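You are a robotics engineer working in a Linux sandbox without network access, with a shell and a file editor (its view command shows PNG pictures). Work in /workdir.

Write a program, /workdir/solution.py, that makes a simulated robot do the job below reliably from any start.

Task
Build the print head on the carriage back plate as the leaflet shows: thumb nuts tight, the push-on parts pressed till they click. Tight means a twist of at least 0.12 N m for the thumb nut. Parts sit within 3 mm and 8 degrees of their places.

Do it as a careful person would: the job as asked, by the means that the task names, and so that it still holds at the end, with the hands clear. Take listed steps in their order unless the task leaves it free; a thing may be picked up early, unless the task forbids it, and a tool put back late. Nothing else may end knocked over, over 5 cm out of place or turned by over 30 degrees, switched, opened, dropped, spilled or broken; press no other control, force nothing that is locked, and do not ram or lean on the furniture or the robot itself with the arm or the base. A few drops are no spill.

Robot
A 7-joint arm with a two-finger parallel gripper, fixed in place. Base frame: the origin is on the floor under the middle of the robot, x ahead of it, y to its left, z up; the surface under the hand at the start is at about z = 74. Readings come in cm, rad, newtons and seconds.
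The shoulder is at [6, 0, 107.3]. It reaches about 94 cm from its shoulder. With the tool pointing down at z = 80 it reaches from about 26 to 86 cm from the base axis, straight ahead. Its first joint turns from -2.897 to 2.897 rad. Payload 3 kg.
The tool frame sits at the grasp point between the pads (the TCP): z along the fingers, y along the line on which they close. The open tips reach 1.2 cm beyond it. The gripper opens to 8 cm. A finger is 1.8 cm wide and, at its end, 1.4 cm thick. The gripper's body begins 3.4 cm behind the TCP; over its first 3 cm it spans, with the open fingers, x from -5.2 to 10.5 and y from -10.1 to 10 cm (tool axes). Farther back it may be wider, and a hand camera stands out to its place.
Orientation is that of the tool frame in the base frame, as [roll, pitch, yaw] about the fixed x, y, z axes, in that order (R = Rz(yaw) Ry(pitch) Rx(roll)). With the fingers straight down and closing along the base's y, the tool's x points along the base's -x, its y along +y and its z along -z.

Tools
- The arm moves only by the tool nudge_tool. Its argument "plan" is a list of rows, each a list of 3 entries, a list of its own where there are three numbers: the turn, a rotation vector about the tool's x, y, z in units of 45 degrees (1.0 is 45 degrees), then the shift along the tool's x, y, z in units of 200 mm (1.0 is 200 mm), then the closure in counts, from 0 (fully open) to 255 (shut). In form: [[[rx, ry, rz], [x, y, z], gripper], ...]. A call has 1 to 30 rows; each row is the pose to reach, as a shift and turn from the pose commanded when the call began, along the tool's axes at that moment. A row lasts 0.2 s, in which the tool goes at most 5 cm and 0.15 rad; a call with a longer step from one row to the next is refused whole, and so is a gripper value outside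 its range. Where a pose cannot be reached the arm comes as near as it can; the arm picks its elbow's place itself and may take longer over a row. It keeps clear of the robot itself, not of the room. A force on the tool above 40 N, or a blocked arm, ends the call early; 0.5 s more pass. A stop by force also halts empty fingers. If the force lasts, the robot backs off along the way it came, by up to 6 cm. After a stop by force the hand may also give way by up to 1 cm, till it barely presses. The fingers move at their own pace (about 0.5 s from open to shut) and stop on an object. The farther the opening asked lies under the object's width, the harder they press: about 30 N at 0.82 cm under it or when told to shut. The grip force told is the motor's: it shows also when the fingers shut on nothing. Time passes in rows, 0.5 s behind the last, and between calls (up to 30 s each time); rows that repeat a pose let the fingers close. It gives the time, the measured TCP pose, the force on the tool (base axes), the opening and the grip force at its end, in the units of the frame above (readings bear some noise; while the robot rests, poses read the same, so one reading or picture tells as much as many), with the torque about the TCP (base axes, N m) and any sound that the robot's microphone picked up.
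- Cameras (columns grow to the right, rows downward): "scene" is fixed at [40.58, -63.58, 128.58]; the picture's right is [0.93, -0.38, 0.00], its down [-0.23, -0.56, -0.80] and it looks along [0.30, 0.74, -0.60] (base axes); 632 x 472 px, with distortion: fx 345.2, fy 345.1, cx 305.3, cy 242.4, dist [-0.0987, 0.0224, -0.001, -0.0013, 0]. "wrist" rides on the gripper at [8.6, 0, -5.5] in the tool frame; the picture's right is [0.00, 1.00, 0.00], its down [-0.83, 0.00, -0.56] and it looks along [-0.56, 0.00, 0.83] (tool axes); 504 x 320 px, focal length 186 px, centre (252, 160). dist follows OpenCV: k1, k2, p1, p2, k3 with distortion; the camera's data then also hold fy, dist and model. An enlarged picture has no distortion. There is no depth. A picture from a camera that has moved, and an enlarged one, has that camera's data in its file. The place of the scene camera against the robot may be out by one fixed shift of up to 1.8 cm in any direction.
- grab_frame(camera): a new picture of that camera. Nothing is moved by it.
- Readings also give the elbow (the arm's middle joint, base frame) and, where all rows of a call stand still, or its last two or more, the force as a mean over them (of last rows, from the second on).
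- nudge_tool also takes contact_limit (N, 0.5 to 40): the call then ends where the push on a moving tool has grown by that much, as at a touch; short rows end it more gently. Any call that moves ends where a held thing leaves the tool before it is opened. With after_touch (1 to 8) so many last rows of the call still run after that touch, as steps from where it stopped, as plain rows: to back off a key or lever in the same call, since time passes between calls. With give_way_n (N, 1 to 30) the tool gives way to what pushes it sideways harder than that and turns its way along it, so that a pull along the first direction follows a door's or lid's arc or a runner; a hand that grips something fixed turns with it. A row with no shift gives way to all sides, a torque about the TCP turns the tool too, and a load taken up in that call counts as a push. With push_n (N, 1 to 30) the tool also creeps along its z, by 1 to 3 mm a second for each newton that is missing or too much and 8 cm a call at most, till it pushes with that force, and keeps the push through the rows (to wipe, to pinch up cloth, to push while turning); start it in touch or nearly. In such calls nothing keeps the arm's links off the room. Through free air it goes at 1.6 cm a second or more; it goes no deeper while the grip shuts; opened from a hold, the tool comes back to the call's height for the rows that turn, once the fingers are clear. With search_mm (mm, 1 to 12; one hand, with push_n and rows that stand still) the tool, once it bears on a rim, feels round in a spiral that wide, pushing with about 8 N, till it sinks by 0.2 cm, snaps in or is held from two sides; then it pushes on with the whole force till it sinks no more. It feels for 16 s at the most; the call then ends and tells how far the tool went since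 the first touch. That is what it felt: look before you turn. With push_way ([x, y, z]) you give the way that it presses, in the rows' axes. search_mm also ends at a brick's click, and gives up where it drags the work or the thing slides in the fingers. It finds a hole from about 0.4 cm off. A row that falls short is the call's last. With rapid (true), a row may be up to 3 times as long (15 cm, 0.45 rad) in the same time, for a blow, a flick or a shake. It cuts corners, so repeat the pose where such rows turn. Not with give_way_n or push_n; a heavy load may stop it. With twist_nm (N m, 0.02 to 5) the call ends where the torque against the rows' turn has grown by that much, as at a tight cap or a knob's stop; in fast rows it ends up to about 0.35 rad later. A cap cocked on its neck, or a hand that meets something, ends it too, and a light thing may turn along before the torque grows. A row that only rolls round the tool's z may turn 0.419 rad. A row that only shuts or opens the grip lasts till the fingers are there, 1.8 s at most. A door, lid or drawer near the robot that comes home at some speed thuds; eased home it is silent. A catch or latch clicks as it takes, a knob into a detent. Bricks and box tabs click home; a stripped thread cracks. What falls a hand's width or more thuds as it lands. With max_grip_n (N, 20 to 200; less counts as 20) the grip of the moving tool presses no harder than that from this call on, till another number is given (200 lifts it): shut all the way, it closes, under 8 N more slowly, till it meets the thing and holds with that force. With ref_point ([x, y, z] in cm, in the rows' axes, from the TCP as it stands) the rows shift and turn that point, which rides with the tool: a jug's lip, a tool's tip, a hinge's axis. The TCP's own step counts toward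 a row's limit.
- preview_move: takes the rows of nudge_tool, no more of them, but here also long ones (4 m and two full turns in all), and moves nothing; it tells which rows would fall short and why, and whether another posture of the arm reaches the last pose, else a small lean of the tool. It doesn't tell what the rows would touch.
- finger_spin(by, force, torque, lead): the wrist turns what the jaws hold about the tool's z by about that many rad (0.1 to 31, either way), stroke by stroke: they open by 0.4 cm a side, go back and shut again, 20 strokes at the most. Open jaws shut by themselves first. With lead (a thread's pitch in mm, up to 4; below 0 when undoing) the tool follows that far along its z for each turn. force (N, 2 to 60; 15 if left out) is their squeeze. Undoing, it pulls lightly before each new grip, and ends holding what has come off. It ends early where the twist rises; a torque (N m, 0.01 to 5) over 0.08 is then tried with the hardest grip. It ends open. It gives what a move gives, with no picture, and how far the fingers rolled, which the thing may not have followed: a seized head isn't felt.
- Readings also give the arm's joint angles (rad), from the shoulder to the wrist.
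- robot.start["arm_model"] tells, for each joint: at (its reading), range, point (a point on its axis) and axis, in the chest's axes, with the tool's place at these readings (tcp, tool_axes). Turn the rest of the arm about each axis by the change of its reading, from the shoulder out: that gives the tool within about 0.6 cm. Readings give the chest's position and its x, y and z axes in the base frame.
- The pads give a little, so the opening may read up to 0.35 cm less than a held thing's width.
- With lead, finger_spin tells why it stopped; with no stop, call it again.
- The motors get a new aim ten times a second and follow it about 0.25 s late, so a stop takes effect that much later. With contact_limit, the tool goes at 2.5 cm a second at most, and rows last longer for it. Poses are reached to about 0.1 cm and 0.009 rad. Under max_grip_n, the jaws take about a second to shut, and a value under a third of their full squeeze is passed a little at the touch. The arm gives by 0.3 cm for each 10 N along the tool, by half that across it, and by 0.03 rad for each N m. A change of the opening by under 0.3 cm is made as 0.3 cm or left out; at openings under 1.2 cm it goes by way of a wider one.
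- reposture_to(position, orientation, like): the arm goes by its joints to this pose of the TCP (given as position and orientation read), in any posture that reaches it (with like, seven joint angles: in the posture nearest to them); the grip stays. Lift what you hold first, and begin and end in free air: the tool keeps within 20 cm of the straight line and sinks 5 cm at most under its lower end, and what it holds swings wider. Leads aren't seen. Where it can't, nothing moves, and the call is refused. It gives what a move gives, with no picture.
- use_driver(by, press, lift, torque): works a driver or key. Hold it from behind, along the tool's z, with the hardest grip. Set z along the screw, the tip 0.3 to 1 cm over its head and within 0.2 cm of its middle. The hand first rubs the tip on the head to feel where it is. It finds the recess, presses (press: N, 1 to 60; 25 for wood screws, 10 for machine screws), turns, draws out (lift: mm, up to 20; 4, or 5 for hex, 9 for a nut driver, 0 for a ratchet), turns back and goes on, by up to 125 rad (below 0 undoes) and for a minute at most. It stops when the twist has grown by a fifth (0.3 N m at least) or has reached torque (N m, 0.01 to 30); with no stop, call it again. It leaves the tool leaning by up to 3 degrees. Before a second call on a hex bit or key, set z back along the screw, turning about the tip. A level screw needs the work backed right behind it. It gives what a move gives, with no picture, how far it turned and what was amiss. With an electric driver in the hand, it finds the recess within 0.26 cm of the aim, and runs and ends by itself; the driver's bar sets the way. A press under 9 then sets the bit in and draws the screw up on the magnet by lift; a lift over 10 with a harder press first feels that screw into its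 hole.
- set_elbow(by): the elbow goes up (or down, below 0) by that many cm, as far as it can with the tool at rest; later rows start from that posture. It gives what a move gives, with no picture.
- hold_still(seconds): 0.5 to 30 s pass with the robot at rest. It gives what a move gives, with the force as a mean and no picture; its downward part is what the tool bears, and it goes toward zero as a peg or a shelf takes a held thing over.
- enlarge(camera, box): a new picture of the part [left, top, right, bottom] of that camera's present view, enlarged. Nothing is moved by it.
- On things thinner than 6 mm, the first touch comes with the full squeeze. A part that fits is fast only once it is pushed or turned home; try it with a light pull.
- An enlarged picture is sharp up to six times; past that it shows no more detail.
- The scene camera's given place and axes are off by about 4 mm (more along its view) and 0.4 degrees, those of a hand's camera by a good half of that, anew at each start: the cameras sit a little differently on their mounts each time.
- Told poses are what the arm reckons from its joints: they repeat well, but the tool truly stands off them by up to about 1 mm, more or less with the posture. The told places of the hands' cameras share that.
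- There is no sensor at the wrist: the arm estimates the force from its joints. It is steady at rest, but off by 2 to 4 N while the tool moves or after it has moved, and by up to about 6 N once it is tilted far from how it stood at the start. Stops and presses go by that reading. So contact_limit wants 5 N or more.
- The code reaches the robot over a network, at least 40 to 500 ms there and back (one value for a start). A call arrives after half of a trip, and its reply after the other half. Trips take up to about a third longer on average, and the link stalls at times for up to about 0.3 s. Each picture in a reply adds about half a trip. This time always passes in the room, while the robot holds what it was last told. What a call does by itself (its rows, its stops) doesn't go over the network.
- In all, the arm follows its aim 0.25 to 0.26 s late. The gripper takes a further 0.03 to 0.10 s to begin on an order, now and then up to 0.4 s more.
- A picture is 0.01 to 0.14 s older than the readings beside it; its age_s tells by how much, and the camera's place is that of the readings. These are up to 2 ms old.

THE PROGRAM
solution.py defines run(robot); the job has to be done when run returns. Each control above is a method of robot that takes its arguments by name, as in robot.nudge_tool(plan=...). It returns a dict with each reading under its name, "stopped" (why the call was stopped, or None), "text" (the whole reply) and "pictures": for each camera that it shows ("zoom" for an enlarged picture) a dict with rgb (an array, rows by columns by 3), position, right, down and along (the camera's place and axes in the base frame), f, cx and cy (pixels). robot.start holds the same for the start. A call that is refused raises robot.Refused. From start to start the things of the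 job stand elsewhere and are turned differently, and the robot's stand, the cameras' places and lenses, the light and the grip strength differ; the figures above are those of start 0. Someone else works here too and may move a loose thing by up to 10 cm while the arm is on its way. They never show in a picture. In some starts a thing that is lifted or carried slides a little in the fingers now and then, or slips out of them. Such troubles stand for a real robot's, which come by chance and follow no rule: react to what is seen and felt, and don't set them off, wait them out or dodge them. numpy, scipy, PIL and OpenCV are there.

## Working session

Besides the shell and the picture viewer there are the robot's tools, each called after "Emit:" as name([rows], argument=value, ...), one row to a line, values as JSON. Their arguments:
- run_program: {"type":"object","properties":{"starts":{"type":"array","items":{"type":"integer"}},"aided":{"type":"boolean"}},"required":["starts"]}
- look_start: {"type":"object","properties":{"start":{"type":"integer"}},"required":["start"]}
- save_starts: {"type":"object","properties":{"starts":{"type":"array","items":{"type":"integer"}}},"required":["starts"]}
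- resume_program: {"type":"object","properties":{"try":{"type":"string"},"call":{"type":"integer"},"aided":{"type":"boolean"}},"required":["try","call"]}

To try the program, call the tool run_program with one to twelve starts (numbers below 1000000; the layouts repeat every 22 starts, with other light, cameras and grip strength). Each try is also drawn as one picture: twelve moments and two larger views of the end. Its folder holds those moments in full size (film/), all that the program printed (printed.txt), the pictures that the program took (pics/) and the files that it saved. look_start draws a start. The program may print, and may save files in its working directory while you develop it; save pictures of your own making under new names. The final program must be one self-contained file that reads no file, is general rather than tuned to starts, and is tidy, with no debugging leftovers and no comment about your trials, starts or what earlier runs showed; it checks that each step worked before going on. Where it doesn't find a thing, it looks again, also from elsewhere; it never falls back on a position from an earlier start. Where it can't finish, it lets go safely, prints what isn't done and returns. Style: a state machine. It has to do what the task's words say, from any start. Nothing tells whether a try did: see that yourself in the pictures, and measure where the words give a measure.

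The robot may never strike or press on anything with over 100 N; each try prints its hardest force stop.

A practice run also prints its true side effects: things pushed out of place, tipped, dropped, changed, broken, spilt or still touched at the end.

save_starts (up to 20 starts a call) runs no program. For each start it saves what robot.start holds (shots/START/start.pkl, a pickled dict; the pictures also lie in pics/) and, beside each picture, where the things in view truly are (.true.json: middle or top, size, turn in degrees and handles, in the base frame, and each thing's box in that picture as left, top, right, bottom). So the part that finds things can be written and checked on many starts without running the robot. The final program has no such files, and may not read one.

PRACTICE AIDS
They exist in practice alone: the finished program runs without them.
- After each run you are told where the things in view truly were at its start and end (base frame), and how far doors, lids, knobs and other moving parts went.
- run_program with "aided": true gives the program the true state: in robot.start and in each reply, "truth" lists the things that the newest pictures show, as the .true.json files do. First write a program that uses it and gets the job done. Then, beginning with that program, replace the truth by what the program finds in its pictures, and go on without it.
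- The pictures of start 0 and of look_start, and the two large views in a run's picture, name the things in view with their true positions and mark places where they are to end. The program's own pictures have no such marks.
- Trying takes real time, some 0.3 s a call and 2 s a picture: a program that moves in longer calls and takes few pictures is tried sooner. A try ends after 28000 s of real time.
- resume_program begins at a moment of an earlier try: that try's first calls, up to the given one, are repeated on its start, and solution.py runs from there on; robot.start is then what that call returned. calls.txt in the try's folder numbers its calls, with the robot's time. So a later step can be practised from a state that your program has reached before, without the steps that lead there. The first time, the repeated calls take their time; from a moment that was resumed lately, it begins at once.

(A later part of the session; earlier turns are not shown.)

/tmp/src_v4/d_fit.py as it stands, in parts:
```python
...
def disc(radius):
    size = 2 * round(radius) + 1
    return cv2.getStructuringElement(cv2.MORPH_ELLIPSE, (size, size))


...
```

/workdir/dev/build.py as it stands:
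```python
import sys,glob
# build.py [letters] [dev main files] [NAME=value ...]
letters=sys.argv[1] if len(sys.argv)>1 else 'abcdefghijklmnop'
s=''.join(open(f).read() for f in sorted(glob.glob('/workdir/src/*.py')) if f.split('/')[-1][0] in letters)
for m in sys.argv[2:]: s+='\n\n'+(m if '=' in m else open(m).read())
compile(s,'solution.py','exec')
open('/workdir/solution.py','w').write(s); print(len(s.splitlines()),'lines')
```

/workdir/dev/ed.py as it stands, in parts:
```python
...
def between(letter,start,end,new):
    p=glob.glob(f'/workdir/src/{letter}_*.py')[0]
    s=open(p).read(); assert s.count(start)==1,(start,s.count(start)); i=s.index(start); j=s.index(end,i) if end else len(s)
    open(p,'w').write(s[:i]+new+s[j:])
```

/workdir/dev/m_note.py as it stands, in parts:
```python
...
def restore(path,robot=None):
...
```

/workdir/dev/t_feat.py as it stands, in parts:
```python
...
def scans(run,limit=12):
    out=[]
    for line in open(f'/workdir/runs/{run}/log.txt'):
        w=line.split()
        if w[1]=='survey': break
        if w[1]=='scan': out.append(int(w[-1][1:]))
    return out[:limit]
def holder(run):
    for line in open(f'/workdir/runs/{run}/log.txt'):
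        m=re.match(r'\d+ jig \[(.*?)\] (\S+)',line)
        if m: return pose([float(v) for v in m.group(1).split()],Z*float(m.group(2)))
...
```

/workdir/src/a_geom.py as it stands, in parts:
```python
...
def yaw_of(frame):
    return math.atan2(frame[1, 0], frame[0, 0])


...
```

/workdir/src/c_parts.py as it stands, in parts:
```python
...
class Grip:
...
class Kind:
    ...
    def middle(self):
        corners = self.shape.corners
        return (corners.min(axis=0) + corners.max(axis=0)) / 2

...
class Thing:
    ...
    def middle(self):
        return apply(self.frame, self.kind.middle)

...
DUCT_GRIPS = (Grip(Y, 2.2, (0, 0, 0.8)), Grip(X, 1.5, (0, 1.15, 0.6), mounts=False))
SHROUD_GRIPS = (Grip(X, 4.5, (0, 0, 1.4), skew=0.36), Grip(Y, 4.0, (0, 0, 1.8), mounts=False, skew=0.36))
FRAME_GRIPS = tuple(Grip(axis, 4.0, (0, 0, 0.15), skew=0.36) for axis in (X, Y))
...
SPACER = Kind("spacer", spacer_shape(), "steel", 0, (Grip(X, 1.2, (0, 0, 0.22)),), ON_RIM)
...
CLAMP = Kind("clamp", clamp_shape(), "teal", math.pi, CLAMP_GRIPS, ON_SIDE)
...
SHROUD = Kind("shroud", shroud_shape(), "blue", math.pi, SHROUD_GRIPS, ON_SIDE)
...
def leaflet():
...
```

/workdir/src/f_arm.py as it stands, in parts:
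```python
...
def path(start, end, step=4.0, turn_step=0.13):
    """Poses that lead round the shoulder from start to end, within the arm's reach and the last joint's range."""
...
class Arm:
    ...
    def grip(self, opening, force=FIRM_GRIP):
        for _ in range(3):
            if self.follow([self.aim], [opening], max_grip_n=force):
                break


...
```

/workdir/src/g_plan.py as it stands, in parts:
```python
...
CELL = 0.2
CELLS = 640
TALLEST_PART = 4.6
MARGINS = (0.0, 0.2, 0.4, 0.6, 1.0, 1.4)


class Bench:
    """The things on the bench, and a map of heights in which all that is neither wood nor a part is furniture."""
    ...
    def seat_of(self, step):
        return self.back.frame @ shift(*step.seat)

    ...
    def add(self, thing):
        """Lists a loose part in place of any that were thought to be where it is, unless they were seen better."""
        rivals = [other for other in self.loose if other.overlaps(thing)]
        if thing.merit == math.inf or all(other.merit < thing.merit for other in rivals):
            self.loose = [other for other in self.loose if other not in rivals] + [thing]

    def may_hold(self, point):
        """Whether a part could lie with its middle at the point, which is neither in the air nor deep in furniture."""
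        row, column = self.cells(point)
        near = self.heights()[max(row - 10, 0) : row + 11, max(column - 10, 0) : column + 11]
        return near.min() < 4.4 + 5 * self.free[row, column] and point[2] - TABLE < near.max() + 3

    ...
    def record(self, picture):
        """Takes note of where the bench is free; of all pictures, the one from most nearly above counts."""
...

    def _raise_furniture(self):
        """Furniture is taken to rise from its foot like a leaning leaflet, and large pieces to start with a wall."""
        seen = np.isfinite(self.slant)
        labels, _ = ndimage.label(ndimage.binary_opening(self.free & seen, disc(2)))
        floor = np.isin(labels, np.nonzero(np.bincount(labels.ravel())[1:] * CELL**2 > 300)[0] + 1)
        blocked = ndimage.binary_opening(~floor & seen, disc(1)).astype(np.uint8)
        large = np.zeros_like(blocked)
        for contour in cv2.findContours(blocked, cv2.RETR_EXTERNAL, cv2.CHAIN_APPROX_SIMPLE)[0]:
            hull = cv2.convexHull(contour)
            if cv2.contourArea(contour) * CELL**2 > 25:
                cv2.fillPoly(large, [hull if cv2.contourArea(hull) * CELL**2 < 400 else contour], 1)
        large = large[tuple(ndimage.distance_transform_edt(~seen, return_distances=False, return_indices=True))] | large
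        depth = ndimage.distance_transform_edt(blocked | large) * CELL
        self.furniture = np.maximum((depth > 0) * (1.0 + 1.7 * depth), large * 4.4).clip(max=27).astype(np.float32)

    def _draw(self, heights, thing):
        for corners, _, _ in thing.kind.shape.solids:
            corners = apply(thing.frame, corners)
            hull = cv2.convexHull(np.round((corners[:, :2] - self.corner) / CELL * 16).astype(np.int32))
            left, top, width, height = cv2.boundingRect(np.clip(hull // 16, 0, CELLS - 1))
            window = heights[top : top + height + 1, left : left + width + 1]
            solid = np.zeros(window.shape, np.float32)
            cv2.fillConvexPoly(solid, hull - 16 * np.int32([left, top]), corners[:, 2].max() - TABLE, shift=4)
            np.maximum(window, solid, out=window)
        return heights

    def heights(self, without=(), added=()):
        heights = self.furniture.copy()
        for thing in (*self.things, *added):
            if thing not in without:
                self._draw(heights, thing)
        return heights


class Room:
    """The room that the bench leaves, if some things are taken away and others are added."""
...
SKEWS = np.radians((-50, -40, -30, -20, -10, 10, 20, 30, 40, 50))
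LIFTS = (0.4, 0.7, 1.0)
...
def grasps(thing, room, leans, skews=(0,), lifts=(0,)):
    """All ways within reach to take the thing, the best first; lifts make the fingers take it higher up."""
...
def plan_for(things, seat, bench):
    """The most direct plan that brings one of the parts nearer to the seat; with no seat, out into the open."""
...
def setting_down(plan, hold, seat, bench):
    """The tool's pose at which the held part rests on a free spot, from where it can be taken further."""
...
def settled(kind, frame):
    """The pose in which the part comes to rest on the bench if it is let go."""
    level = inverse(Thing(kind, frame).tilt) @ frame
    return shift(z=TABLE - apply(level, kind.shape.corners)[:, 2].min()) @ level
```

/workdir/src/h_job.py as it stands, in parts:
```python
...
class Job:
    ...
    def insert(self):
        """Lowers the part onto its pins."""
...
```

View /tmp/m.png

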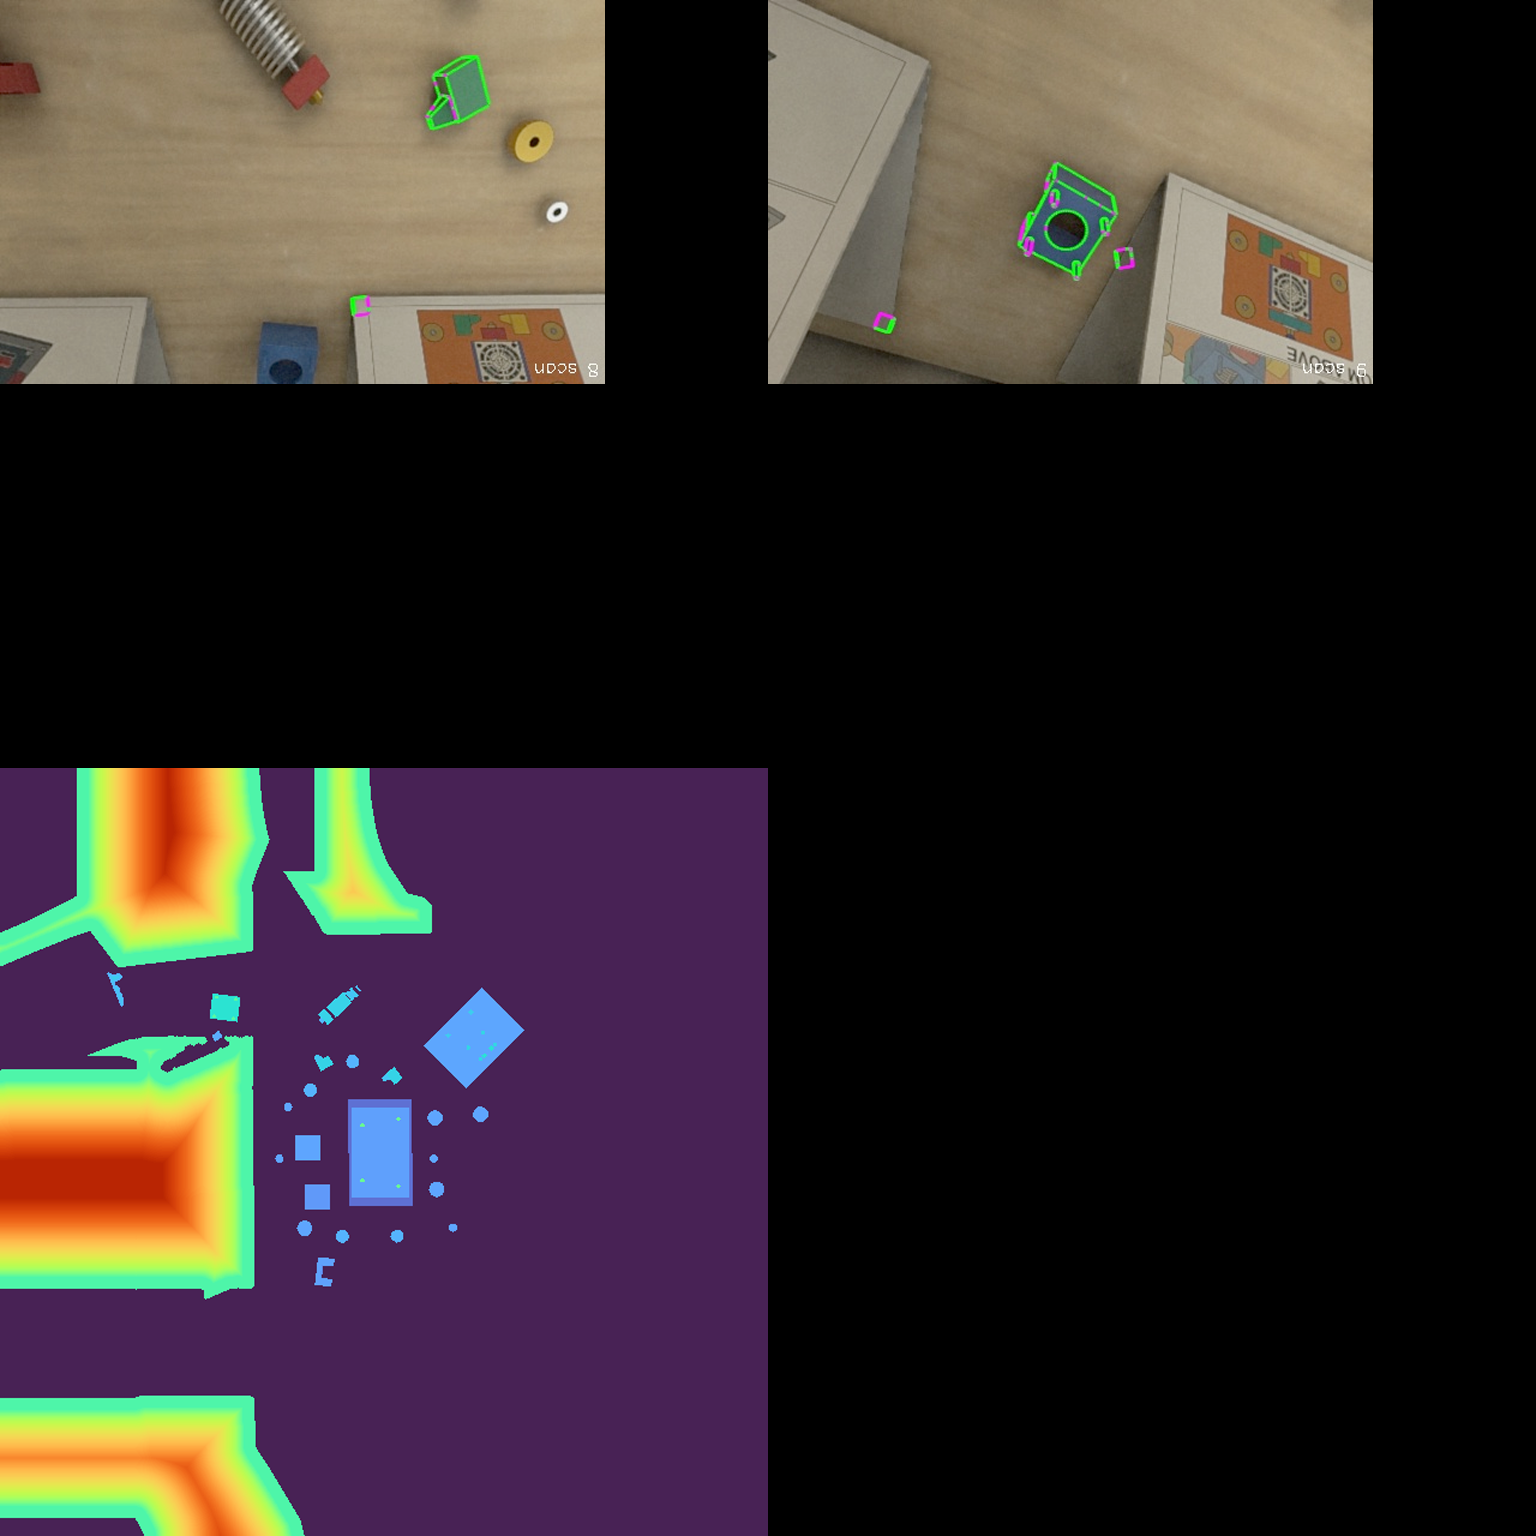

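```bash
cd /workdir && python3 - <<'E'
import sys; sys.path.insert(0,'dev'); from ed import *
between('g','    def _raise_furniture(self)','    def _draw(self','''    def _raise_furniture(self):
        """Furniture is taken to rise from its foot like a leaning leaflet, and large pieces to start with a wall."""
        seen = np.isfinite(self.slant)
        labels, _ = ndimage.label(ndimage.binary_opening(self.free & seen, disc(2)))
        floor = np.isin(labels, np.nonzero(np.bincount(labels.ravel())[1:] * CELL**2 > 300)[0] + 1)
        blocked = ndimage.binary_opening(~floor & seen, disc(1)).astype(np.uint8)
        large = np.zeros_like(blocked)
        for contour in cv2.findContours(blocked, cv2.RETR_EXTERNAL, cv2.CHAIN_APPROX_SIMPLE)[0]:
            hull = cv2.convexHull(contour)
            if cv2.contourArea(contour) * CELL**2 > 25:
                cv2.fillPoly(large, [hull if cv2.contourArea(hull) * CELL**2 < 400 else contour], 1)
        large = large[tuple(ndimage.distance_transform_edt(~seen, return_distances=False, return_indices=True))] | large
        large = cv2.morphologyEx(large, cv2.MORPH_CLOSE, disc(1.6 / CELL))
        depth = np.maximum(ndimage.distance_transform_edt(blocked | large) * CELL, self._leaflet_depth(large))
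        self.furniture = np.maximum((depth > 0) * (0.8 + 1.5 * depth), large * WALL).clip(max=28).astype(np.float32)

    def _leaflet_depth(self, large):
        """What stands behind the holder leans back, and has upright sides: how far each cell of it is from its foot."""
        square = cv2.getRotationMatrix2D((CELLS / 2, CELLS / 2), math.degrees(yaw_of(self.holder.frame)), 1)
        behind = cv2.warpAffine(large, square, large.shape, flags=cv2.INTER_NEAREST) > 0
        behind[: CELLS // 2 + round(12 / CELL)] = False
        depth = (np.cumsum(behind, axis=0) * CELL).astype(np.float32)
        return cv2.warpAffine(depth, square, large.shape, flags=cv2.WARP_INVERSE_MAP) * large

''')
sub('g','TALLEST_PART = 4.6\n','TALLEST_PART = 4.6\nWALL = 5.2\n')
sub('g','near.min() < 4.4 + 5 *','near.min() < WALL + 5 *')
sub('c','''SHROUD_GRIPS = (Grip(X, 4.5, (0, 0, 1.4), skew=0.36), Grip(Y, 4.0, (0, 0, 1.8), mounts=False, skew=0.36))''','''SHROUD_GRIPS = (Grip(X, 4.5, (0, 0, 1.4), skew=0.36), Grip(Y, 4.0, (0, 0, 1.8), mounts=False, skew=0.36))''')
E
python3 dev/build.py abcdefgh dev/m_note.py; cat > /tmp/t.py <<'E'
exec(open('/workdir/dev/t_sim.py').read())
def first(run):
    job=restore(sorted(glob.glob(f'/workdir/runs/{run}/state*.z'),key=lambda f:int(f.split('state')[1][:-2]))[0]); job.steps=leaflet(); return job
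job=first('022_start18'); b=job.bench; b=Bench(b.holder.frame); b.loose=[t for t in job.bench.loose if t.kind is not SPACER or t.middle[0]<82]
for n in scans('022_start18'): b.record(pic('022_start18',n)[0])
t=[t for t in b.loose if t.kind is SHROUD][0]; print(yaw_of(t.frame))
b.loose=[t]
for sk,li in(((0,),(0,)),((0,),LIFTS),(SKEWS,(0,*LIFTS))):
    for g in sorted(grasps(t,Room(b,[t]),np.radians((-16,-22,-28,-32,-36,0,16,28)),sk,li),key=lambda g:-g.room)[:3]: print(g.grip.axis,round(g.heading,2),round(g.lean,2),round(g.skew,2),g.tool[2,3].round(1),g.room)
ims=[cv2.applyColorMap((np.sqrt(b.heights()/30)*255).astype('u1'),cv2.COLORMAP_TURBO)[::-1]]
j=first('021_start9'); j.bench._raise_furniture(); ims.append(cv2.applyColorMap((np.sqrt(j.bench.heights()/30)*255).astype('u1'),cv2.COLORMAP_TURBO)[::-1])
cv2.imwrite('/tmp/m.png',np.hstack(ims))
job=first('021_start12'); b=job.bench; b._raise_furniture()
t=[t for t in b.loose if t.kind is CLAMP][0]; seat=b.seat_of(job.steps[14]); b.loose=[t]; b.mounted+=[Thing(s.kind,b.seat_of(s)) for s in job.steps[:14]]
for i in range(4):
    plan=plan_for([t],seat,b); print(t.frame[2,:3],t.middle,yaw_of(t.frame),plan.to_seat,plan.turn_up,plan.grasp.grip.axis,plan.grasp.lean); b.loose.remove(t)
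    tool=setting_down(plan,plan.hold,seat,b); t=Thing(CLAMP,settled(CLAMP,tool@plan.hold)); b.add(t)
E
python3 /tmp/t.py
```

```text
2274 lines
3.018726423623572
[0. 1. 0.] -3.26 -0.56 0 77.3 -3.2931862414804414
[0. 1. 0.] -3.26 -0.63 0 77.3 -3.3026914256243742
[0. 1. 0.] -0.12 0.49 0 77.3 -3.899102206703617
[0. 1. 0.] -3.26 -0.56 0 78.0 -2.5931862542951762
[0. 1. 0.] -3.26 -0.63 0 78.0 -2.602691438439109
[0. 1. 0.] -3.26 -0.56 0 77.7 -2.893186248803133
[0. 1. 0.] -3.09 -0.63 0.17 78.0 -1.70924186254868
[0. 1. 0.] -3.09 -0.63 0.17 77.7 -2.0092418570566366
[0. 1. 0.] -3.09 -0.56 0.17 78.0 -2.011076641118393
[0. 1. 0.] [72.54 -3.67 74.47] 0.07646095164993558 False False [0. 0. 1.] 0.0
[0. 1. 0.] [66.21 -6.55 74.47] -0.10842810532037261 False True [1. 0. 0.] -0.8726646259971648
[-0. -0.  1.] [65.1  -5.57 75.29] 2.5095657726713125 True False [1. 0. 0.] 0.0
[ 0. -0.  1.] [64.52 -6.37 75.29] 1.4623682214745242 True False [1. 0. 0.] 0.0
```

View /tmp/m.png

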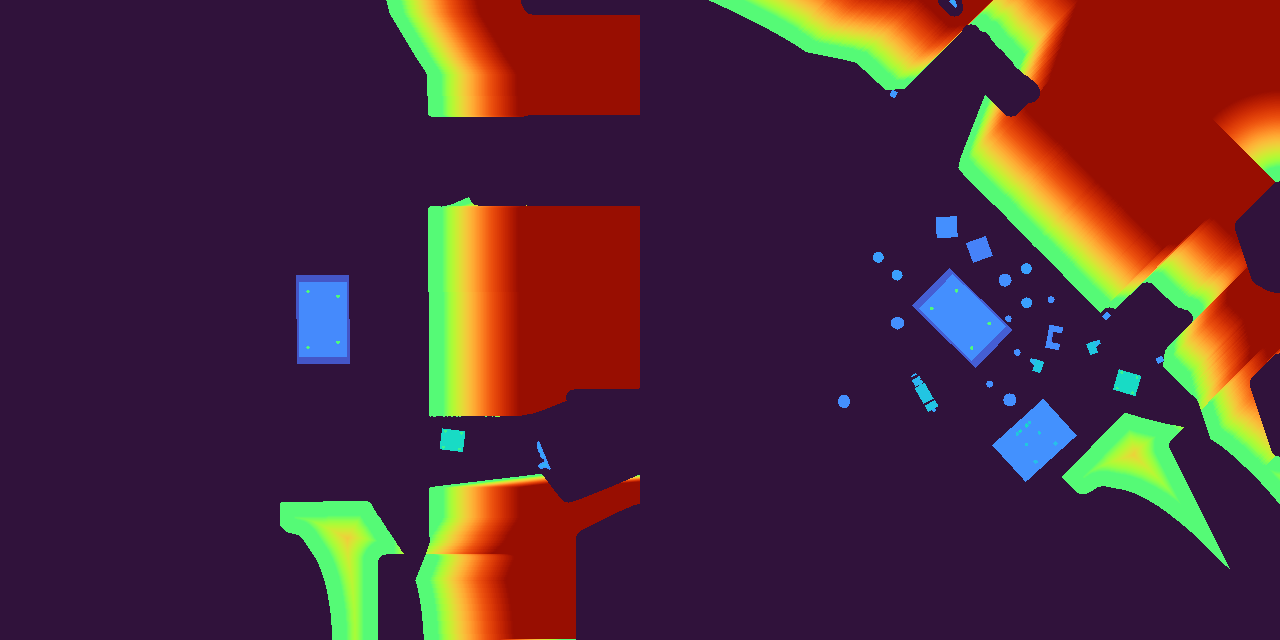

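```bash
cd /workdir; ls; ls dev; wc -l src/*; ls runs 2>/dev/null | tail -5
```

```text
dev
pics
runs
shots
solution.py
src
start0
base.py
build.py
ed.py
lg
m_collect.py
m_note.py
m_reach.py
m_screw.py
mont.py
mount0.npy
mount0b.npy
t_bundle.py
t_cal.py
t_cal0.py
t_cal2.py
t_det.py
t_det2.py
t_dims.py
t_dims2.py
t_feat.py
t_fin.py
t_fin2.py
t_jig.py
t_leaf.py
t_map.py
t_nut.py
t_ortho.py
t_rel.py
t_sim.py
tools.py
    86 src/a_geom.py
   123 src/b_shape.py
   357 src/c_parts.py
   177 src/d_fit.py
   214 src/e_find.py
   197 src/f_arm.py
   395 src/g_plan.py
   611 src/h_job.py
  2160 total
022_start15
022_start16
022_start17
022_start18
022_start19
```

```bash
cd /workdir; cat src/a_geom.py src/b_shape.py src/c_parts.py
```

```text
import math
from dataclasses import dataclass, replace
from functools import cache, cached_property, lru_cache
from itertools import combinations, product

import cv2
import numpy as np
from scipy import ndimage
from scipy.spatial import ConvexHull
from scipy.spatial.transform import Rotation

# ----------------------------------------------------------------------------------------------
# Rigid poses as 4 x 4 matrices; lengths in cm, angles in rad
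# ----------------------------------------------------------------------------------------------

X, Y, Z = np.eye(3)
FULL_TURN = 2 * math.pi


def pose(position=(0, 0, 0), rotvec=(0, 0, 0)):
    result = np.eye(4)
    result[:3, :3] = cv2.Rodrigues(np.array(rotvec, float))[0]
    result[:3, 3] = position
    return result


def shift(x=0.0, y=0.0, z=0.0):
    return pose((x, y, z))


def turn(axis, angle):
    return pose(rotvec=axis * angle)


def inverse(frame):
    result = np.eye(4)
    result[:3, :3] = frame[:3, :3].T
    result[:3, 3] = -frame[:3, :3].T @ frame[:3, 3]
    return result


def apply(frame, points):
    return np.asarray(points, float) @ frame[:3, :3].T + frame[:3, 3]


def rotvec_of(frame):
    return Rotation.from_matrix(frame[:3, :3]).as_rotvec()


def yaw_of(frame):
    return math.atan2(frame[1, 0], frame[0, 0])


def wrap(angle, period=FULL_TURN):
    return (angle + period / 2) % period - period / 2


def unit(vectors):
    vectors = np.asarray(vectors, float)
    return vectors / np.maximum(np.linalg.norm(vectors, axis=-1, keepdims=True), 1e-12)


def norm(vector):
    return float(np.linalg.norm(vector))


def nudged(frame, twist):
    """The frame shifted by twist[:3] and turned about its own origin by twist[3:], both in the parent's axes."""
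    result = pose(rotvec=twist[3:]) @ frame
    result[:3, 3] = frame[:3, 3] + twist[:3]
    return result


def level_change(start, end):
    """The shift along the bench and the turn about z that lead from one pose to nearly the other."""
    x, y, _, _, _, angle = twist_between(start, end)
    return pose(start[:3, 3] + (x, y, 0), Z * angle) @ shift(*-start[:3, 3])


def direction(heading):
    return np.array([math.cos(heading), math.sin(heading), 0])


def twist_between(start, end):
    return np.concatenate([end[:3, 3] - start[:3, 3], rotvec_of(end @ inverse(start))])


# ----------------------------------------------------------------------------------------------
# Shapes: convex solids that hide things, and the edges by which a part is found in a picture
# ----------------------------------------------------------------------------------------------


class Shape:
    def __init__(self, spacing=0.12, margin=0.03):
        self.spacing = spacing
        self.margin = margin
        self.solids = []
        self.barrels = []
        self.points = np.zeros((0, 3))
        self.tangents = np.zeros((0, 3))

    def _add_edge(self, points, tangents):
        self.points = np.vstack([self.points, points])
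        self.tangents = np.vstack([self.tangents, np.broadcast_to(tangents, points.shape)])

    def _along(self, start, end):
        count = max(2, round(norm(np.subtract(end, start)) / self.spacing))
        return np.linspace(start, end, count + 2)[1:-1]

    def line(self, start, end):
        self._add_edge(self._along(start, end), unit(np.subtract(end, start)))

    def outline(self, corners):
        for start, end in zip(corners, np.roll(corners, -1, axis=0)):
            self.line(start, end)

    @staticmethod
    def spokes(axis, count):
        first = unit(np.cross(axis, X if abs(axis[0]) < 0.9 else Y))
        angles = np.linspace(0, FULL_TURN, count, endpoint=False)[:, None]
        return np.cos(angles) * first + np.sin(angles) * np.cross(axis, first)

    def circle(self, centre, radius, axis=Z):
        spokes = self.spokes(axis, max(20, round(FULL_TURN * radius / self.spacing)))
        self._add_edge(centre + radius * spokes, np.cross(axis, spokes))

    def solid(self, corners, paint=None):
        corners = np.array(corners, float)
        planes = np.unique(ConvexHull(corners).equations.round(6), axis=0)
        self.solids.append((corners, planes, paint))

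    def prism(self, lower, upper, paint=None, edges=True):
        self.solid(np.vstack([lower, upper]), paint)
        if edges:
            self.outline(np.array(lower, float))
            self.outline(np.array(upper, float))
            for start, end in zip(lower, upper):
                self.line(start, end)

    def box(self, xs, ys, zs, paint=None, edges=True):
        self.prism(rectangle(xs, ys, zs[0]), rectangle(xs, ys, zs[1]), paint, edges)

    def barrel(self, start, end, radius, paint=None, end_radius=None, rims=(True, True), sides=True):
        """A cylinder or a cone."""
        start, end = np.array(start, float), np.array(end, float)
        end_radius = radius if end_radius is None else end_radius
        axis = unit(end - start)
        spokes = self.spokes(axis, 16)
        self.solid(np.vstack([start + radius * spokes, end + end_radius * spokes]), paint)
        for wanted, centre, size in zip(rims, (start, end), (radius, end_radius)):
            if wanted:
                self.circle(centre, size, axis)
        if sides:
            self.barrels.append((start, end, radius, end_radius))

    def pin(self, foot, height, radius, tip_radius, taper):
        shoulder, tip = np.add(foot, Z * (height - taper)), np.add(foot, Z * height)
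        self.barrel(foot, shoulder, radius, rims=(True, False))
        self.barrel(shoulder, tip, radius, end_radius=tip_radius, rims=(False, True), sides=False)

    def arch(self, outer, inner, depth, underside, top):
        """The edges of two legs under a bridge; the widths and the depth are taken from the middle."""
        half = [(inner, underside), (inner, 0), (outer, 0), (outer, top)]
        section = half + [(-x, z) for x, z in reversed(half)]
        for y in span(depth):
            self.outline(np.array([(x, y, z) for x, z in section]))
        for x, z in section:
            self.line((x, -depth, z), (x, depth, z))

    def edges_from(self, eye):
        """Points and tangents of the fixed edges and of the barrels' outlines, seen from a point."""
        points, tangents = [self.points], [self.tangents]
        for start, end, radius, end_radius in self.barrels:
            axis, length = unit(end - start), norm(end - start)
            height = (eye - start) @ axis
            outward = eye - start - height * axis
            cosine = (radius + (end_radius - radius) * height / length) / max(norm(outward), 1e-9)
            if abs(cosine) < 0.9:
                for side in (-1, 1):
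                    spoke = cosine * unit(outward) + side * math.sqrt(1 - cosine**2) * np.cross(axis, unit(outward))
                    foot, head = start + radius * spoke, end + end_radius * spoke
                    points.append(self._along(foot, head))
                    tangents.append(np.broadcast_to(unit(head - foot), points[-1].shape))
        return np.vstack(points), np.vstack(tangents)

    def hides(self, points, eye, margin=-0.015):
        """Which of the points are out of sight from the eye."""
        hidden = np.zeros(len(points), bool)
        for _, planes, _ in self.solids:
            at_point = points @ planes[:, :3].T + planes[:, 3] - margin
            rate = (planes[:, :3] @ eye + planes[:, 3] - margin) - at_point
            crossing = -at_point / np.where(np.abs(rate) < 1e-9, 1e-9, rate)
            enters = np.where(rate <= -1e-9, crossing, 0).max(axis=1).clip(min=0)
            leaves = np.where(rate > -1e-9, crossing, 1).min(axis=1).clip(max=1)
            hidden |= enters < leaves
        return hidden

    @property
    def corners(self):
        return np.vstack([corners for corners, _, _ in self.solids])


def rectangle(xs, ys, z):
    return np.array([(xs[0], ys[0], z), (xs[1], ys[0], z), (xs[1], ys[1], z), (xs[0], ys[1], z)], float)


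def span(half, middle=0.0):
    return middle - half, middle + half



# ----------------------------------------------------------------------------------------------
# The parts. Each has its origin in the middle of its underside; all axes agree in the built head.
# ----------------------------------------------------------------------------------------------

TABLE = 74.0
SIDES = (-1, 1)
STUDS = [(-4.6, 3.5), (4.6, 3.5), (-5.6, -2.5), (5.6, -2.5)]
STUD_TOP = 5.02
CLAMP_PINS = [(1.7 * side, 3.3) for side in SIDES]
SHROUD_PINS = [(1.75 * side, 0.5) for side in SIDES]
DUCT_PINS = [(2.7 * side, -3.3) for side in SIDES]
FAN_PINS = [(1.6 * right, 1.6 * ahead) for right in SIDES for ahead in SIDES]


def add_holder(shape):
    shape.spacing = 0.25
    shape.box(span(8.8), span(5.2, 0.5), (0, 0.3), "grey")
    shape.box(span(7.37), span(4.78, 0.5), (0.3, 0.95), "grey", edges=False)
    shape.outline(rectangle(span(7.37), span(4.78, 0.5), 1.0))
    shape.outline(rectangle(span(6.94), span(4.33, 0.5), 1.0))
    shape.spacing = 0.1
    for x, y in STUDS:
        shape.circle(np.array([math.copysign(8.12, x), 0.5 + math.copysign(4, y), 0.44]), 0.34)
    return shape


def add_studs(shape):
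    """The studs of the back plate, which has some play in its holder."""
    for x, y in STUDS:
        shape.spacing = 0.14
        shape.barrel((x, y, 0.95), (x, y, 4.82), 0.245, rims=(True, False))
        shape.spacing = 0.04
        shape.barrel((x, y, 4.82), (x, y, STUD_TOP), 0.245, end_radius=0.155, rims=(False, True), sides=False)
    shape.spacing = 0.14
    return shape


def spacer_shape():
    shape = Shape(0.08)
    shape.barrel(Z * 0.04, Z * 0.96, 0.6, "steel", rims=(False, False))
    for shoulder, face in ((0.04, 0), (0.96, 1)):
        shape.barrel(Z * shoulder, Z * face, 0.6, "steel", end_radius=0.561, rims=(False, False), sides=False)
        shape.circle(Z * face, 0.263)
    shape.circle(Z * 1.0, 0.561)
    shape.circle(Z * 0.03, 0.595)
    return shape


def wheel_shape():
    shape = Shape(0.11)
    shape.barrel(Z * 0.215, Z * 0.775, 1.195, "black")
    for shoulder, face in ((0.215, 0), (0.775, 1)):
        shape.barrel(Z * shoulder, Z * face, 1.195, end_radius=0.968, rims=(False, True), sides=False)
        for radius in (0.264, 0.408, 0.664, 0.794):
            shape.circle(Z * face, radius)
    return shape


def nut_shape():
    shape = Shape(0.09)
    shape.barrel(Z * 0, Z * 0.31, 0.55)
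    shape.barrel(Z * 0.33, Z * 1.25, 1.0, "brass", rims=(False, False))
    shape.barrel(Z * 1.25, Z * 1.3, 1.0, "brass", end_radius=0.955, rims=(False, True), sides=False)
    shape.circle(Z * 0.31, 0.98)
    for z in (0, 1.3):
        shape.circle(Z * z, 0.275)
    return shape


def plate_shape():
    top = 1.03
    shape = Shape(0.3)
    shape.box(span(6.8), span(4.9), (0.6, top), "orange")
    shape.spacing = 0.11
    for x, y in STUDS:
        shape.circle(np.array([x, y, top]), 0.29)
        shape.barrel((x, y, 0), (x, y, 0.6), 0.5, rims=(False, False), sides=False)
    for x, y in CLAMP_PINS + SHROUD_PINS:
        shape.pin((x, y, top), 1.2, 0.235, 0.1, 0.25)
    for side in SIDES:
        for foot, tip, taper, height in (
            ((span(0.265, 2.7 * side), span(0.265, -3.3)), (span(0.125, 2.7 * side), span(0.125, -3.3)), 0.3, 0.97),
            (((0.64 * side, 1.06 * side), span(0.25, 3.3)), ((0.78 * side, 1.06 * side), span(0.114, 3.3)), 0.2, 1.72),
        ):
            shape.box(*foot, (top, top + height - taper))
            shape.prism(rectangle(*foot, top + height - taper), rectangle(*tip, top + height))
    return shape


def hot_end_shape():
    def on_axis(y):
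        return np.array([0, y, 1.1])

    shape = Shape(0.14)
    shape.box(span(1.08), (-3.5, -2.27), (0.02, 2.18), "red")
    shape.barrel(on_axis(-4.1), on_axis(-3.5), 0.3, rims=(False, False), sides=False)
    shape.barrel(on_axis(-1.67), on_axis(1.78), 1.07, rims=(False, False), sides=False)
    for fin in range(11):
        for y in span(0.07, -1.6 + 0.331 * fin):
            shape.circle(on_axis(y), 1.1, Y)
    shape.barrel(on_axis(2.05), on_axis(2.45), 0.8)
    shape.barrel(on_axis(2.45), on_axis(3.05), 0.6, rims=(False, False))
    shape.barrel(on_axis(3.05), on_axis(3.46), 0.8)
    shape.barrel(on_axis(4.15), on_axis(4.26), 0.49, sides=False)
    return shape


def clamp_shape():
    shape = Shape(0.11)
    for side in SIDES:
        shape.box((1.155 * side, 2.24 * side), span(0.47), (0, 2.03), "teal", edges=False)
        shape.circle(X * 1.7 * side, 0.275)
    shape.box(span(2.24), span(0.47), (2.03, 2.58), "teal", edges=False)
    shape.box(span(1.155), span(0.22), (1.75, 2.03), "teal")
    shape.arch(2.24, 1.155, 0.47, 2.03, 2.58)
    return shape


def duct_shape(side, paint):
    """side tells toward which end of x the spout points."""
    shape = Shape(0.1)
    shape.box(span(0.75), span(1.1), (0, 2.2), paint)
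    root = [(0.75 * side, y, z) for y, z, _ in rectangle((-1.1, 0.1), (0.4, 1.8), 0)]
    mouth = [(1.8 * side, y, z) for y, z, _ in rectangle((-0.95, -0.35), (0.8, 1.4), 0)]
    shape.prism(root, mouth, paint)
    return shape


def shroud_shape():
    shape = Shape(0.14)
    for side in SIDES:
        shape.box((1.25 * side, 2.25 * side), span(2), (0, 2.6), "blue", edges=False)
    shape.box(span(2.25), span(2), (2.6, 2.9), "blue", edges=False)
    shape.arch(2.25, 1.25, 2, 2.6, 2.9)
    shape.circle(Z * 2.9, 1.2)
    for x, y in FAN_PINS:
        shape.pin((x, y, 2.9), 1.66, 0.16, 0.07, 0.2)
    return shape


def frame_shape(height, rings, paint):
    """The square frame of the fan or of its guard."""
    shape = Shape(0.14)
    shape.box(span(2), span(2), (0, height), paint)
    for radius in rings:
        shape.circle(Z * height, radius)
    shape.circle(Z * 0, rings[-1])
    for x, y in FAN_PINS:
        for z in (0, height):
            shape.circle(np.array([x, y, z]), 0.217)
    return shape


@dataclass
class Grip:
    axis: np.ndarray  # the fingers close along it
    width: float
    point: tuple  # where the fingertips are on the upright part
    mounts: bool = True  # whether the fingers have room on the print head with it
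    skew: float = 0.2  # how far askew the fingers may meet the part and still turn it square


@dataclass(eq=False)
class Kind:
    name: str
    shape: Shape
    paint: str
    period: float  # the turn about z after which it is the same; 0 if it is round
    grips: tuple = ()
    lies: tuple = ()  # the turns about x and y, in quarters, by which it may lie other than upright

    @cached_property
    def middle(self):
        corners = self.shape.corners
        return (corners.min(axis=0) + corners.max(axis=0)) / 2

    @cached_property
    def radius(self):
        return float(np.linalg.norm(self.shape.corners - self.middle, axis=1).max())

    @cached_property
    def painted(self):
        return np.vstack([corners for corners, _, paint in self.shape.solids if paint == self.paint])

    @cached_property
    def patch(self):
        """The middle of the painted body."""
        return (self.painted.min(axis=0) + self.painted.max(axis=0)) / 2

    @cached_property
    def top(self):
        """The height of the surface on which the part is pressed."""
        return self.painted[:, 2].max()

    @cached_property
    def rests(self):
        """The ways to lie on the level of the origin, upright first."""
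        turns = [pose(rotvec=np.array([*quarters, 0]) * math.pi / 2) for quarters in ((0, 0), *self.lies)]
        return [shift(z=-apply(one, self.shape.corners)[:, 2].min()) @ one for one in turns]


@dataclass(eq=False)
class Thing:
    kind: Kind
    frame: np.ndarray
    share: float = 1.0  # how much of its edges was seen
    merit: float = math.inf  # how well it looked like its kind in all
    sure: bool = True

    @property
    def middle(self):
        return apply(self.frame, self.kind.middle)

    @property
    def corners(self):
        return apply(self.frame, self.kind.shape.corners)

    @property
    def upright(self):
        return self.frame[2, 2] > 0.94

    @property
    def perched(self):
        """Whether it lies askew or on top of something."""
        return self.up[2] < 0.995 or self.corners[:, 2].min() > TABLE + 0.25

    def overlaps(self, other):
        large, small = sorted((self, other), key=lambda thing: -thing.kind.radius)
        corners = large.kind.shape.corners
        return bool(np.all(np.abs(apply(inverse(large.frame), small.middle) - large.kind.middle) < np.ptp(corners, axis=0) / 2 + 0.2))

    @property
    def up(self):
        """The most nearly vertical of the axes along which the part can lie."""
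        own = self.frame[:3, :3].T
        axes = own if self.kind.period else (own[2], unit(Z - own[2] * own[2, 2]))
        return max((side * axis for axis in axes for side in SIDES), key=lambda axis: axis[2])

    @property
    def tilt(self):
        """The turn about its middle by which the part is off the level."""
        return pose(self.middle, unit(np.cross(Z, self.up)) * math.acos(min(self.up[2], 1))) @ shift(*-self.middle)


ON_RIM = ((1, 0),)
ON_SIDE = ((1, 0), (0, 1), (2, 0))
ON_ANY_SIDE = (*ON_SIDE, (-1, 0), (0, -1))
CLAMP_GRIPS = (
    Grip(X, 4.48, (0, 0, 1.6)),
    Grip(Y, 0.94, (0, 0, 1.5), mounts=False, skew=0.7),
    *(Grip(Z, 2.58, (1.7 * side, 0, 1.29), mounts=False, skew=0.36) for side in SIDES),
)
DUCT_GRIPS = (Grip(Y, 2.2, (0, 0, 0.8)), Grip(X, 1.5, (0, 1.15, 0.6), mounts=False))
SHROUD_GRIPS = (Grip(X, 4.5, (0, 0, 1.4), skew=0.36), Grip(Y, 4.0, (0, 0, 1.8), mounts=False, skew=0.36))
FRAME_GRIPS = tuple(Grip(axis, 4.0, (0, 0, 0.15), skew=0.36) for axis in (X, Y))
HOT_END_GRIPS = (Grip(X, 2.2, (0, -1.9, 0.4), skew=0.9), Grip(X, 2.2, (0, 0.4, 0.4), mounts=False, skew=0.9))
GUARD_RINGS = (0.754, 0.94, 1.255, 1.437, 1.806)

JIG_SHAPE = add_studs(add_holder(Shape()))
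HOLDER = Kind("holder", add_holder(Shape()), "grey", FULL_TURN)
BACK = Kind("back plate", add_studs(Shape()), "grey", FULL_TURN)
SPACER = Kind("spacer", spacer_shape(), "steel", 0, (Grip(X, 1.2, (0, 0, 0.22)),), ON_RIM)
WHEEL = Kind("wheel", wheel_shape(), "black", 0, (Grip(X, 2.4, (0, 0, 0.15)),), ON_RIM)
PLATE = Kind("front plate", plate_shape(), "orange", FULL_TURN, (Grip(X, 3.97, (0, 0.5, 1.18)),))
NUT = Kind("thumb nut", nut_shape(), "brass", 0, (Grip(X, 2.0, (0, 0, 0.55)),), ((1, 0), (2, 0)))
HOT_END = Kind("hot end", hot_end_shape(), "red", FULL_TURN, HOT_END_GRIPS)
CLAMP = Kind("clamp", clamp_shape(), "teal", math.pi, CLAMP_GRIPS, ON_SIDE)
YELLOW_DUCT = Kind("yellow duct", duct_shape(1, "yellow"), "yellow", FULL_TURN, DUCT_GRIPS, ON_ANY_SIDE)
GREEN_DUCT = Kind("green duct", duct_shape(-1, "green"), "green", FULL_TURN, DUCT_GRIPS, ON_ANY_SIDE)
SHROUD = Kind("shroud", shroud_shape(), "blue", math.pi, SHROUD_GRIPS, ON_SIDE)
FAN = Kind("fan", frame_shape(1.0, (0.81, 1.85), "black"), "black", math.pi / 2, FRAME_GRIPS, ON_SIDE[::2])
GUARD = Kind("guard", frame_shape(0.8, GUARD_RINGS, "steel"), "steel", math.pi / 2, FRAME_GRIPS, ON_SIDE[::2])
KINDS = (PLATE, HOT_END, SHROUD, GUARD, FAN, CLAMP, GREEN_DUCT, WHEEL, NUT, YELLOW_DUCT, SPACER)


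@dataclass(eq=False)
class Step:
    """One part of the leaflet, which is lowered onto pins of its base; places are in the frame of the back plate."""

    kind: Kind
    base: Kind
    seat: tuple
    pins: list
    entry: float  # how far above its seat it meets the pins
    push_opening: float  # the opening at which the fingertips fit on its top
    clicks: bool = False
    thing: Thing = None  # the part, once it is there
    sure: bool = False  # whether it was found to be home and fast
    tries: int = 0


def leaflet():
    deck = 4.03
    fan_pins = [(x, y + 0.5) for x, y in FAN_PINS]
    return [
        *(Step(SPACER, BACK, (*stud, 1.0), [stud], STUD_TOP - 1.0, 0.75) for stud in STUDS),
        *(Step(WHEEL, BACK, (*stud, 2.0), [stud], STUD_TOP - 2.0, 1.0) for stud in STUDS),
        Step(PLATE, BACK, (0, 0, 3.0), STUDS, STUD_TOP - 3.0, 0.0),
        *(Step(NUT, BACK, (*stud, 4.1), [stud], STUD_TOP - 4.1, None) for stud in STUDS),
        Step(HOT_END, PLATE, (0, 0.55, deck), CLAMP_PINS, 1.3, 0.0),
        Step(CLAMP, PLATE, (0, 3.3, deck), CLAMP_PINS, 1.2, 1.3, clicks=True),
        Step(YELLOW_DUCT, PLATE, (*DUCT_PINS[0], deck), DUCT_PINS[:1], 0.97, 0.0, clicks=True),
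        Step(GREEN_DUCT, PLATE, (*DUCT_PINS[1], deck), DUCT_PINS[1:], 0.97, 0.0, clicks=True),
        Step(SHROUD, PLATE, (0, 0.5, deck), SHROUD_PINS, 1.2, 2.5, clicks=True),
        Step(FAN, SHROUD, (0, 0.5, deck + 2.9), fan_pins, 1.66, 2.6),
        Step(GUARD, SHROUD, (0, 0.5, deck + 3.9), fan_pins, 0.66, 2.6, clicks=True),
    ]


# ----------------------------------------------------------------------------------------------
# The hand, in the tool's frame
# ----------------------------------------------------------------------------------------------


def finger_shape(opening):
    shape = Shape(0.06, margin=0.1)
    for side in SIDES:

        def out(*distances):
            return [side * (opening / 2 + distance) for distance in distances]

        shape.box(span(0.88), out(-0.1, 1.43), (-0.54, 1.0), edges=False)
        shape.prism(rectangle(span(0.9), out(0.8, 1.6), -0.54), rectangle(span(1.1), out(1.8, 2.8), -2.3), edges=False)
        for x, z, reach in ((0.88, -0.543, (0.1, 0.75)), (0.88, 0.959, (0.25, 0.8)), (-0.88, -0.543, (0, 0.6))):
            shape.line(*[(x + 0.001 * x, y, z + 0.001 * z) for y in out(*reach)])
        for y in out(0.933, 1.426):
            shape.line((0.881, y, -0.5), (0.881, y, 0.85))
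    return shape


def surface(lower, upper, step):
    """Points on the faces of a solid that lies between two rectangles."""
    counts = [max(2, math.ceil(norm(edge) / step) + 1) for edge in (lower[1] - lower[0], lower[3] - lower[0], upper[0] - lower[0])]
    weights = np.stack(np.meshgrid(*(np.linspace(0, 1, count) for count in counts)), axis=-1).reshape(-1, 3)
    first, second, up = weights[((weights == 0) | (weights == 1)).any(axis=1)].T[..., None]
    low, high = (end[0] + first * (end[1] - end[0]) + second * (end[3] - end[0]) for end in (lower, upper))
    return low + up * (high - low)


@cache
def hand_points(opening):
    """Points on the hand, and the room that each is to keep below it."""
    pieces = [
        (rectangle(span(2.6), span(10.1), -3.4), rectangle(span(3.2), span(10.1), -6), 0.6, 0.4),
        (rectangle((-5.2, -3), span(3.5), -4.5), rectangle((-5.2, -3), span(3.5), -6), 0.8, 0.4),
        (rectangle((6.8, 9.6), span(1.6), -3.4), rectangle((6.8, 10.6), span(1.6), -5), 0.6, 0.3),
        (rectangle((3, 7), span(0.6), -5.5), rectangle((3, 7), span(0.6), -6), 0.8, 0.4),
        (rectangle(span(5.2), span(10.1), -10), rectangle(span(5.2), span(5.2), -25), 2.5, 1.0),
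    ]
    for side in SIDES:
        tip, knee, root = (side * (opening / 2 + np.array(ends)) for ends in ((0, 1.43), (0.8, 1.6), (1.8, 2.8)))
        pieces.append((rectangle(span(0.9), tip, 1.2), rectangle(span(0.9), tip, -0.55), 0.35, 0))
        pieces.append((rectangle(span(0.9), knee, -0.55), rectangle(span(1.1), root, -2.3), 0.45, 0.2))
    clouds = [surface(lower, upper, step) for lower, upper, step, _ in pieces]
    return np.vstack(clouds), np.concatenate([np.full(len(cloud), piece[3]) for cloud, piece in zip(clouds, pieces)])
```

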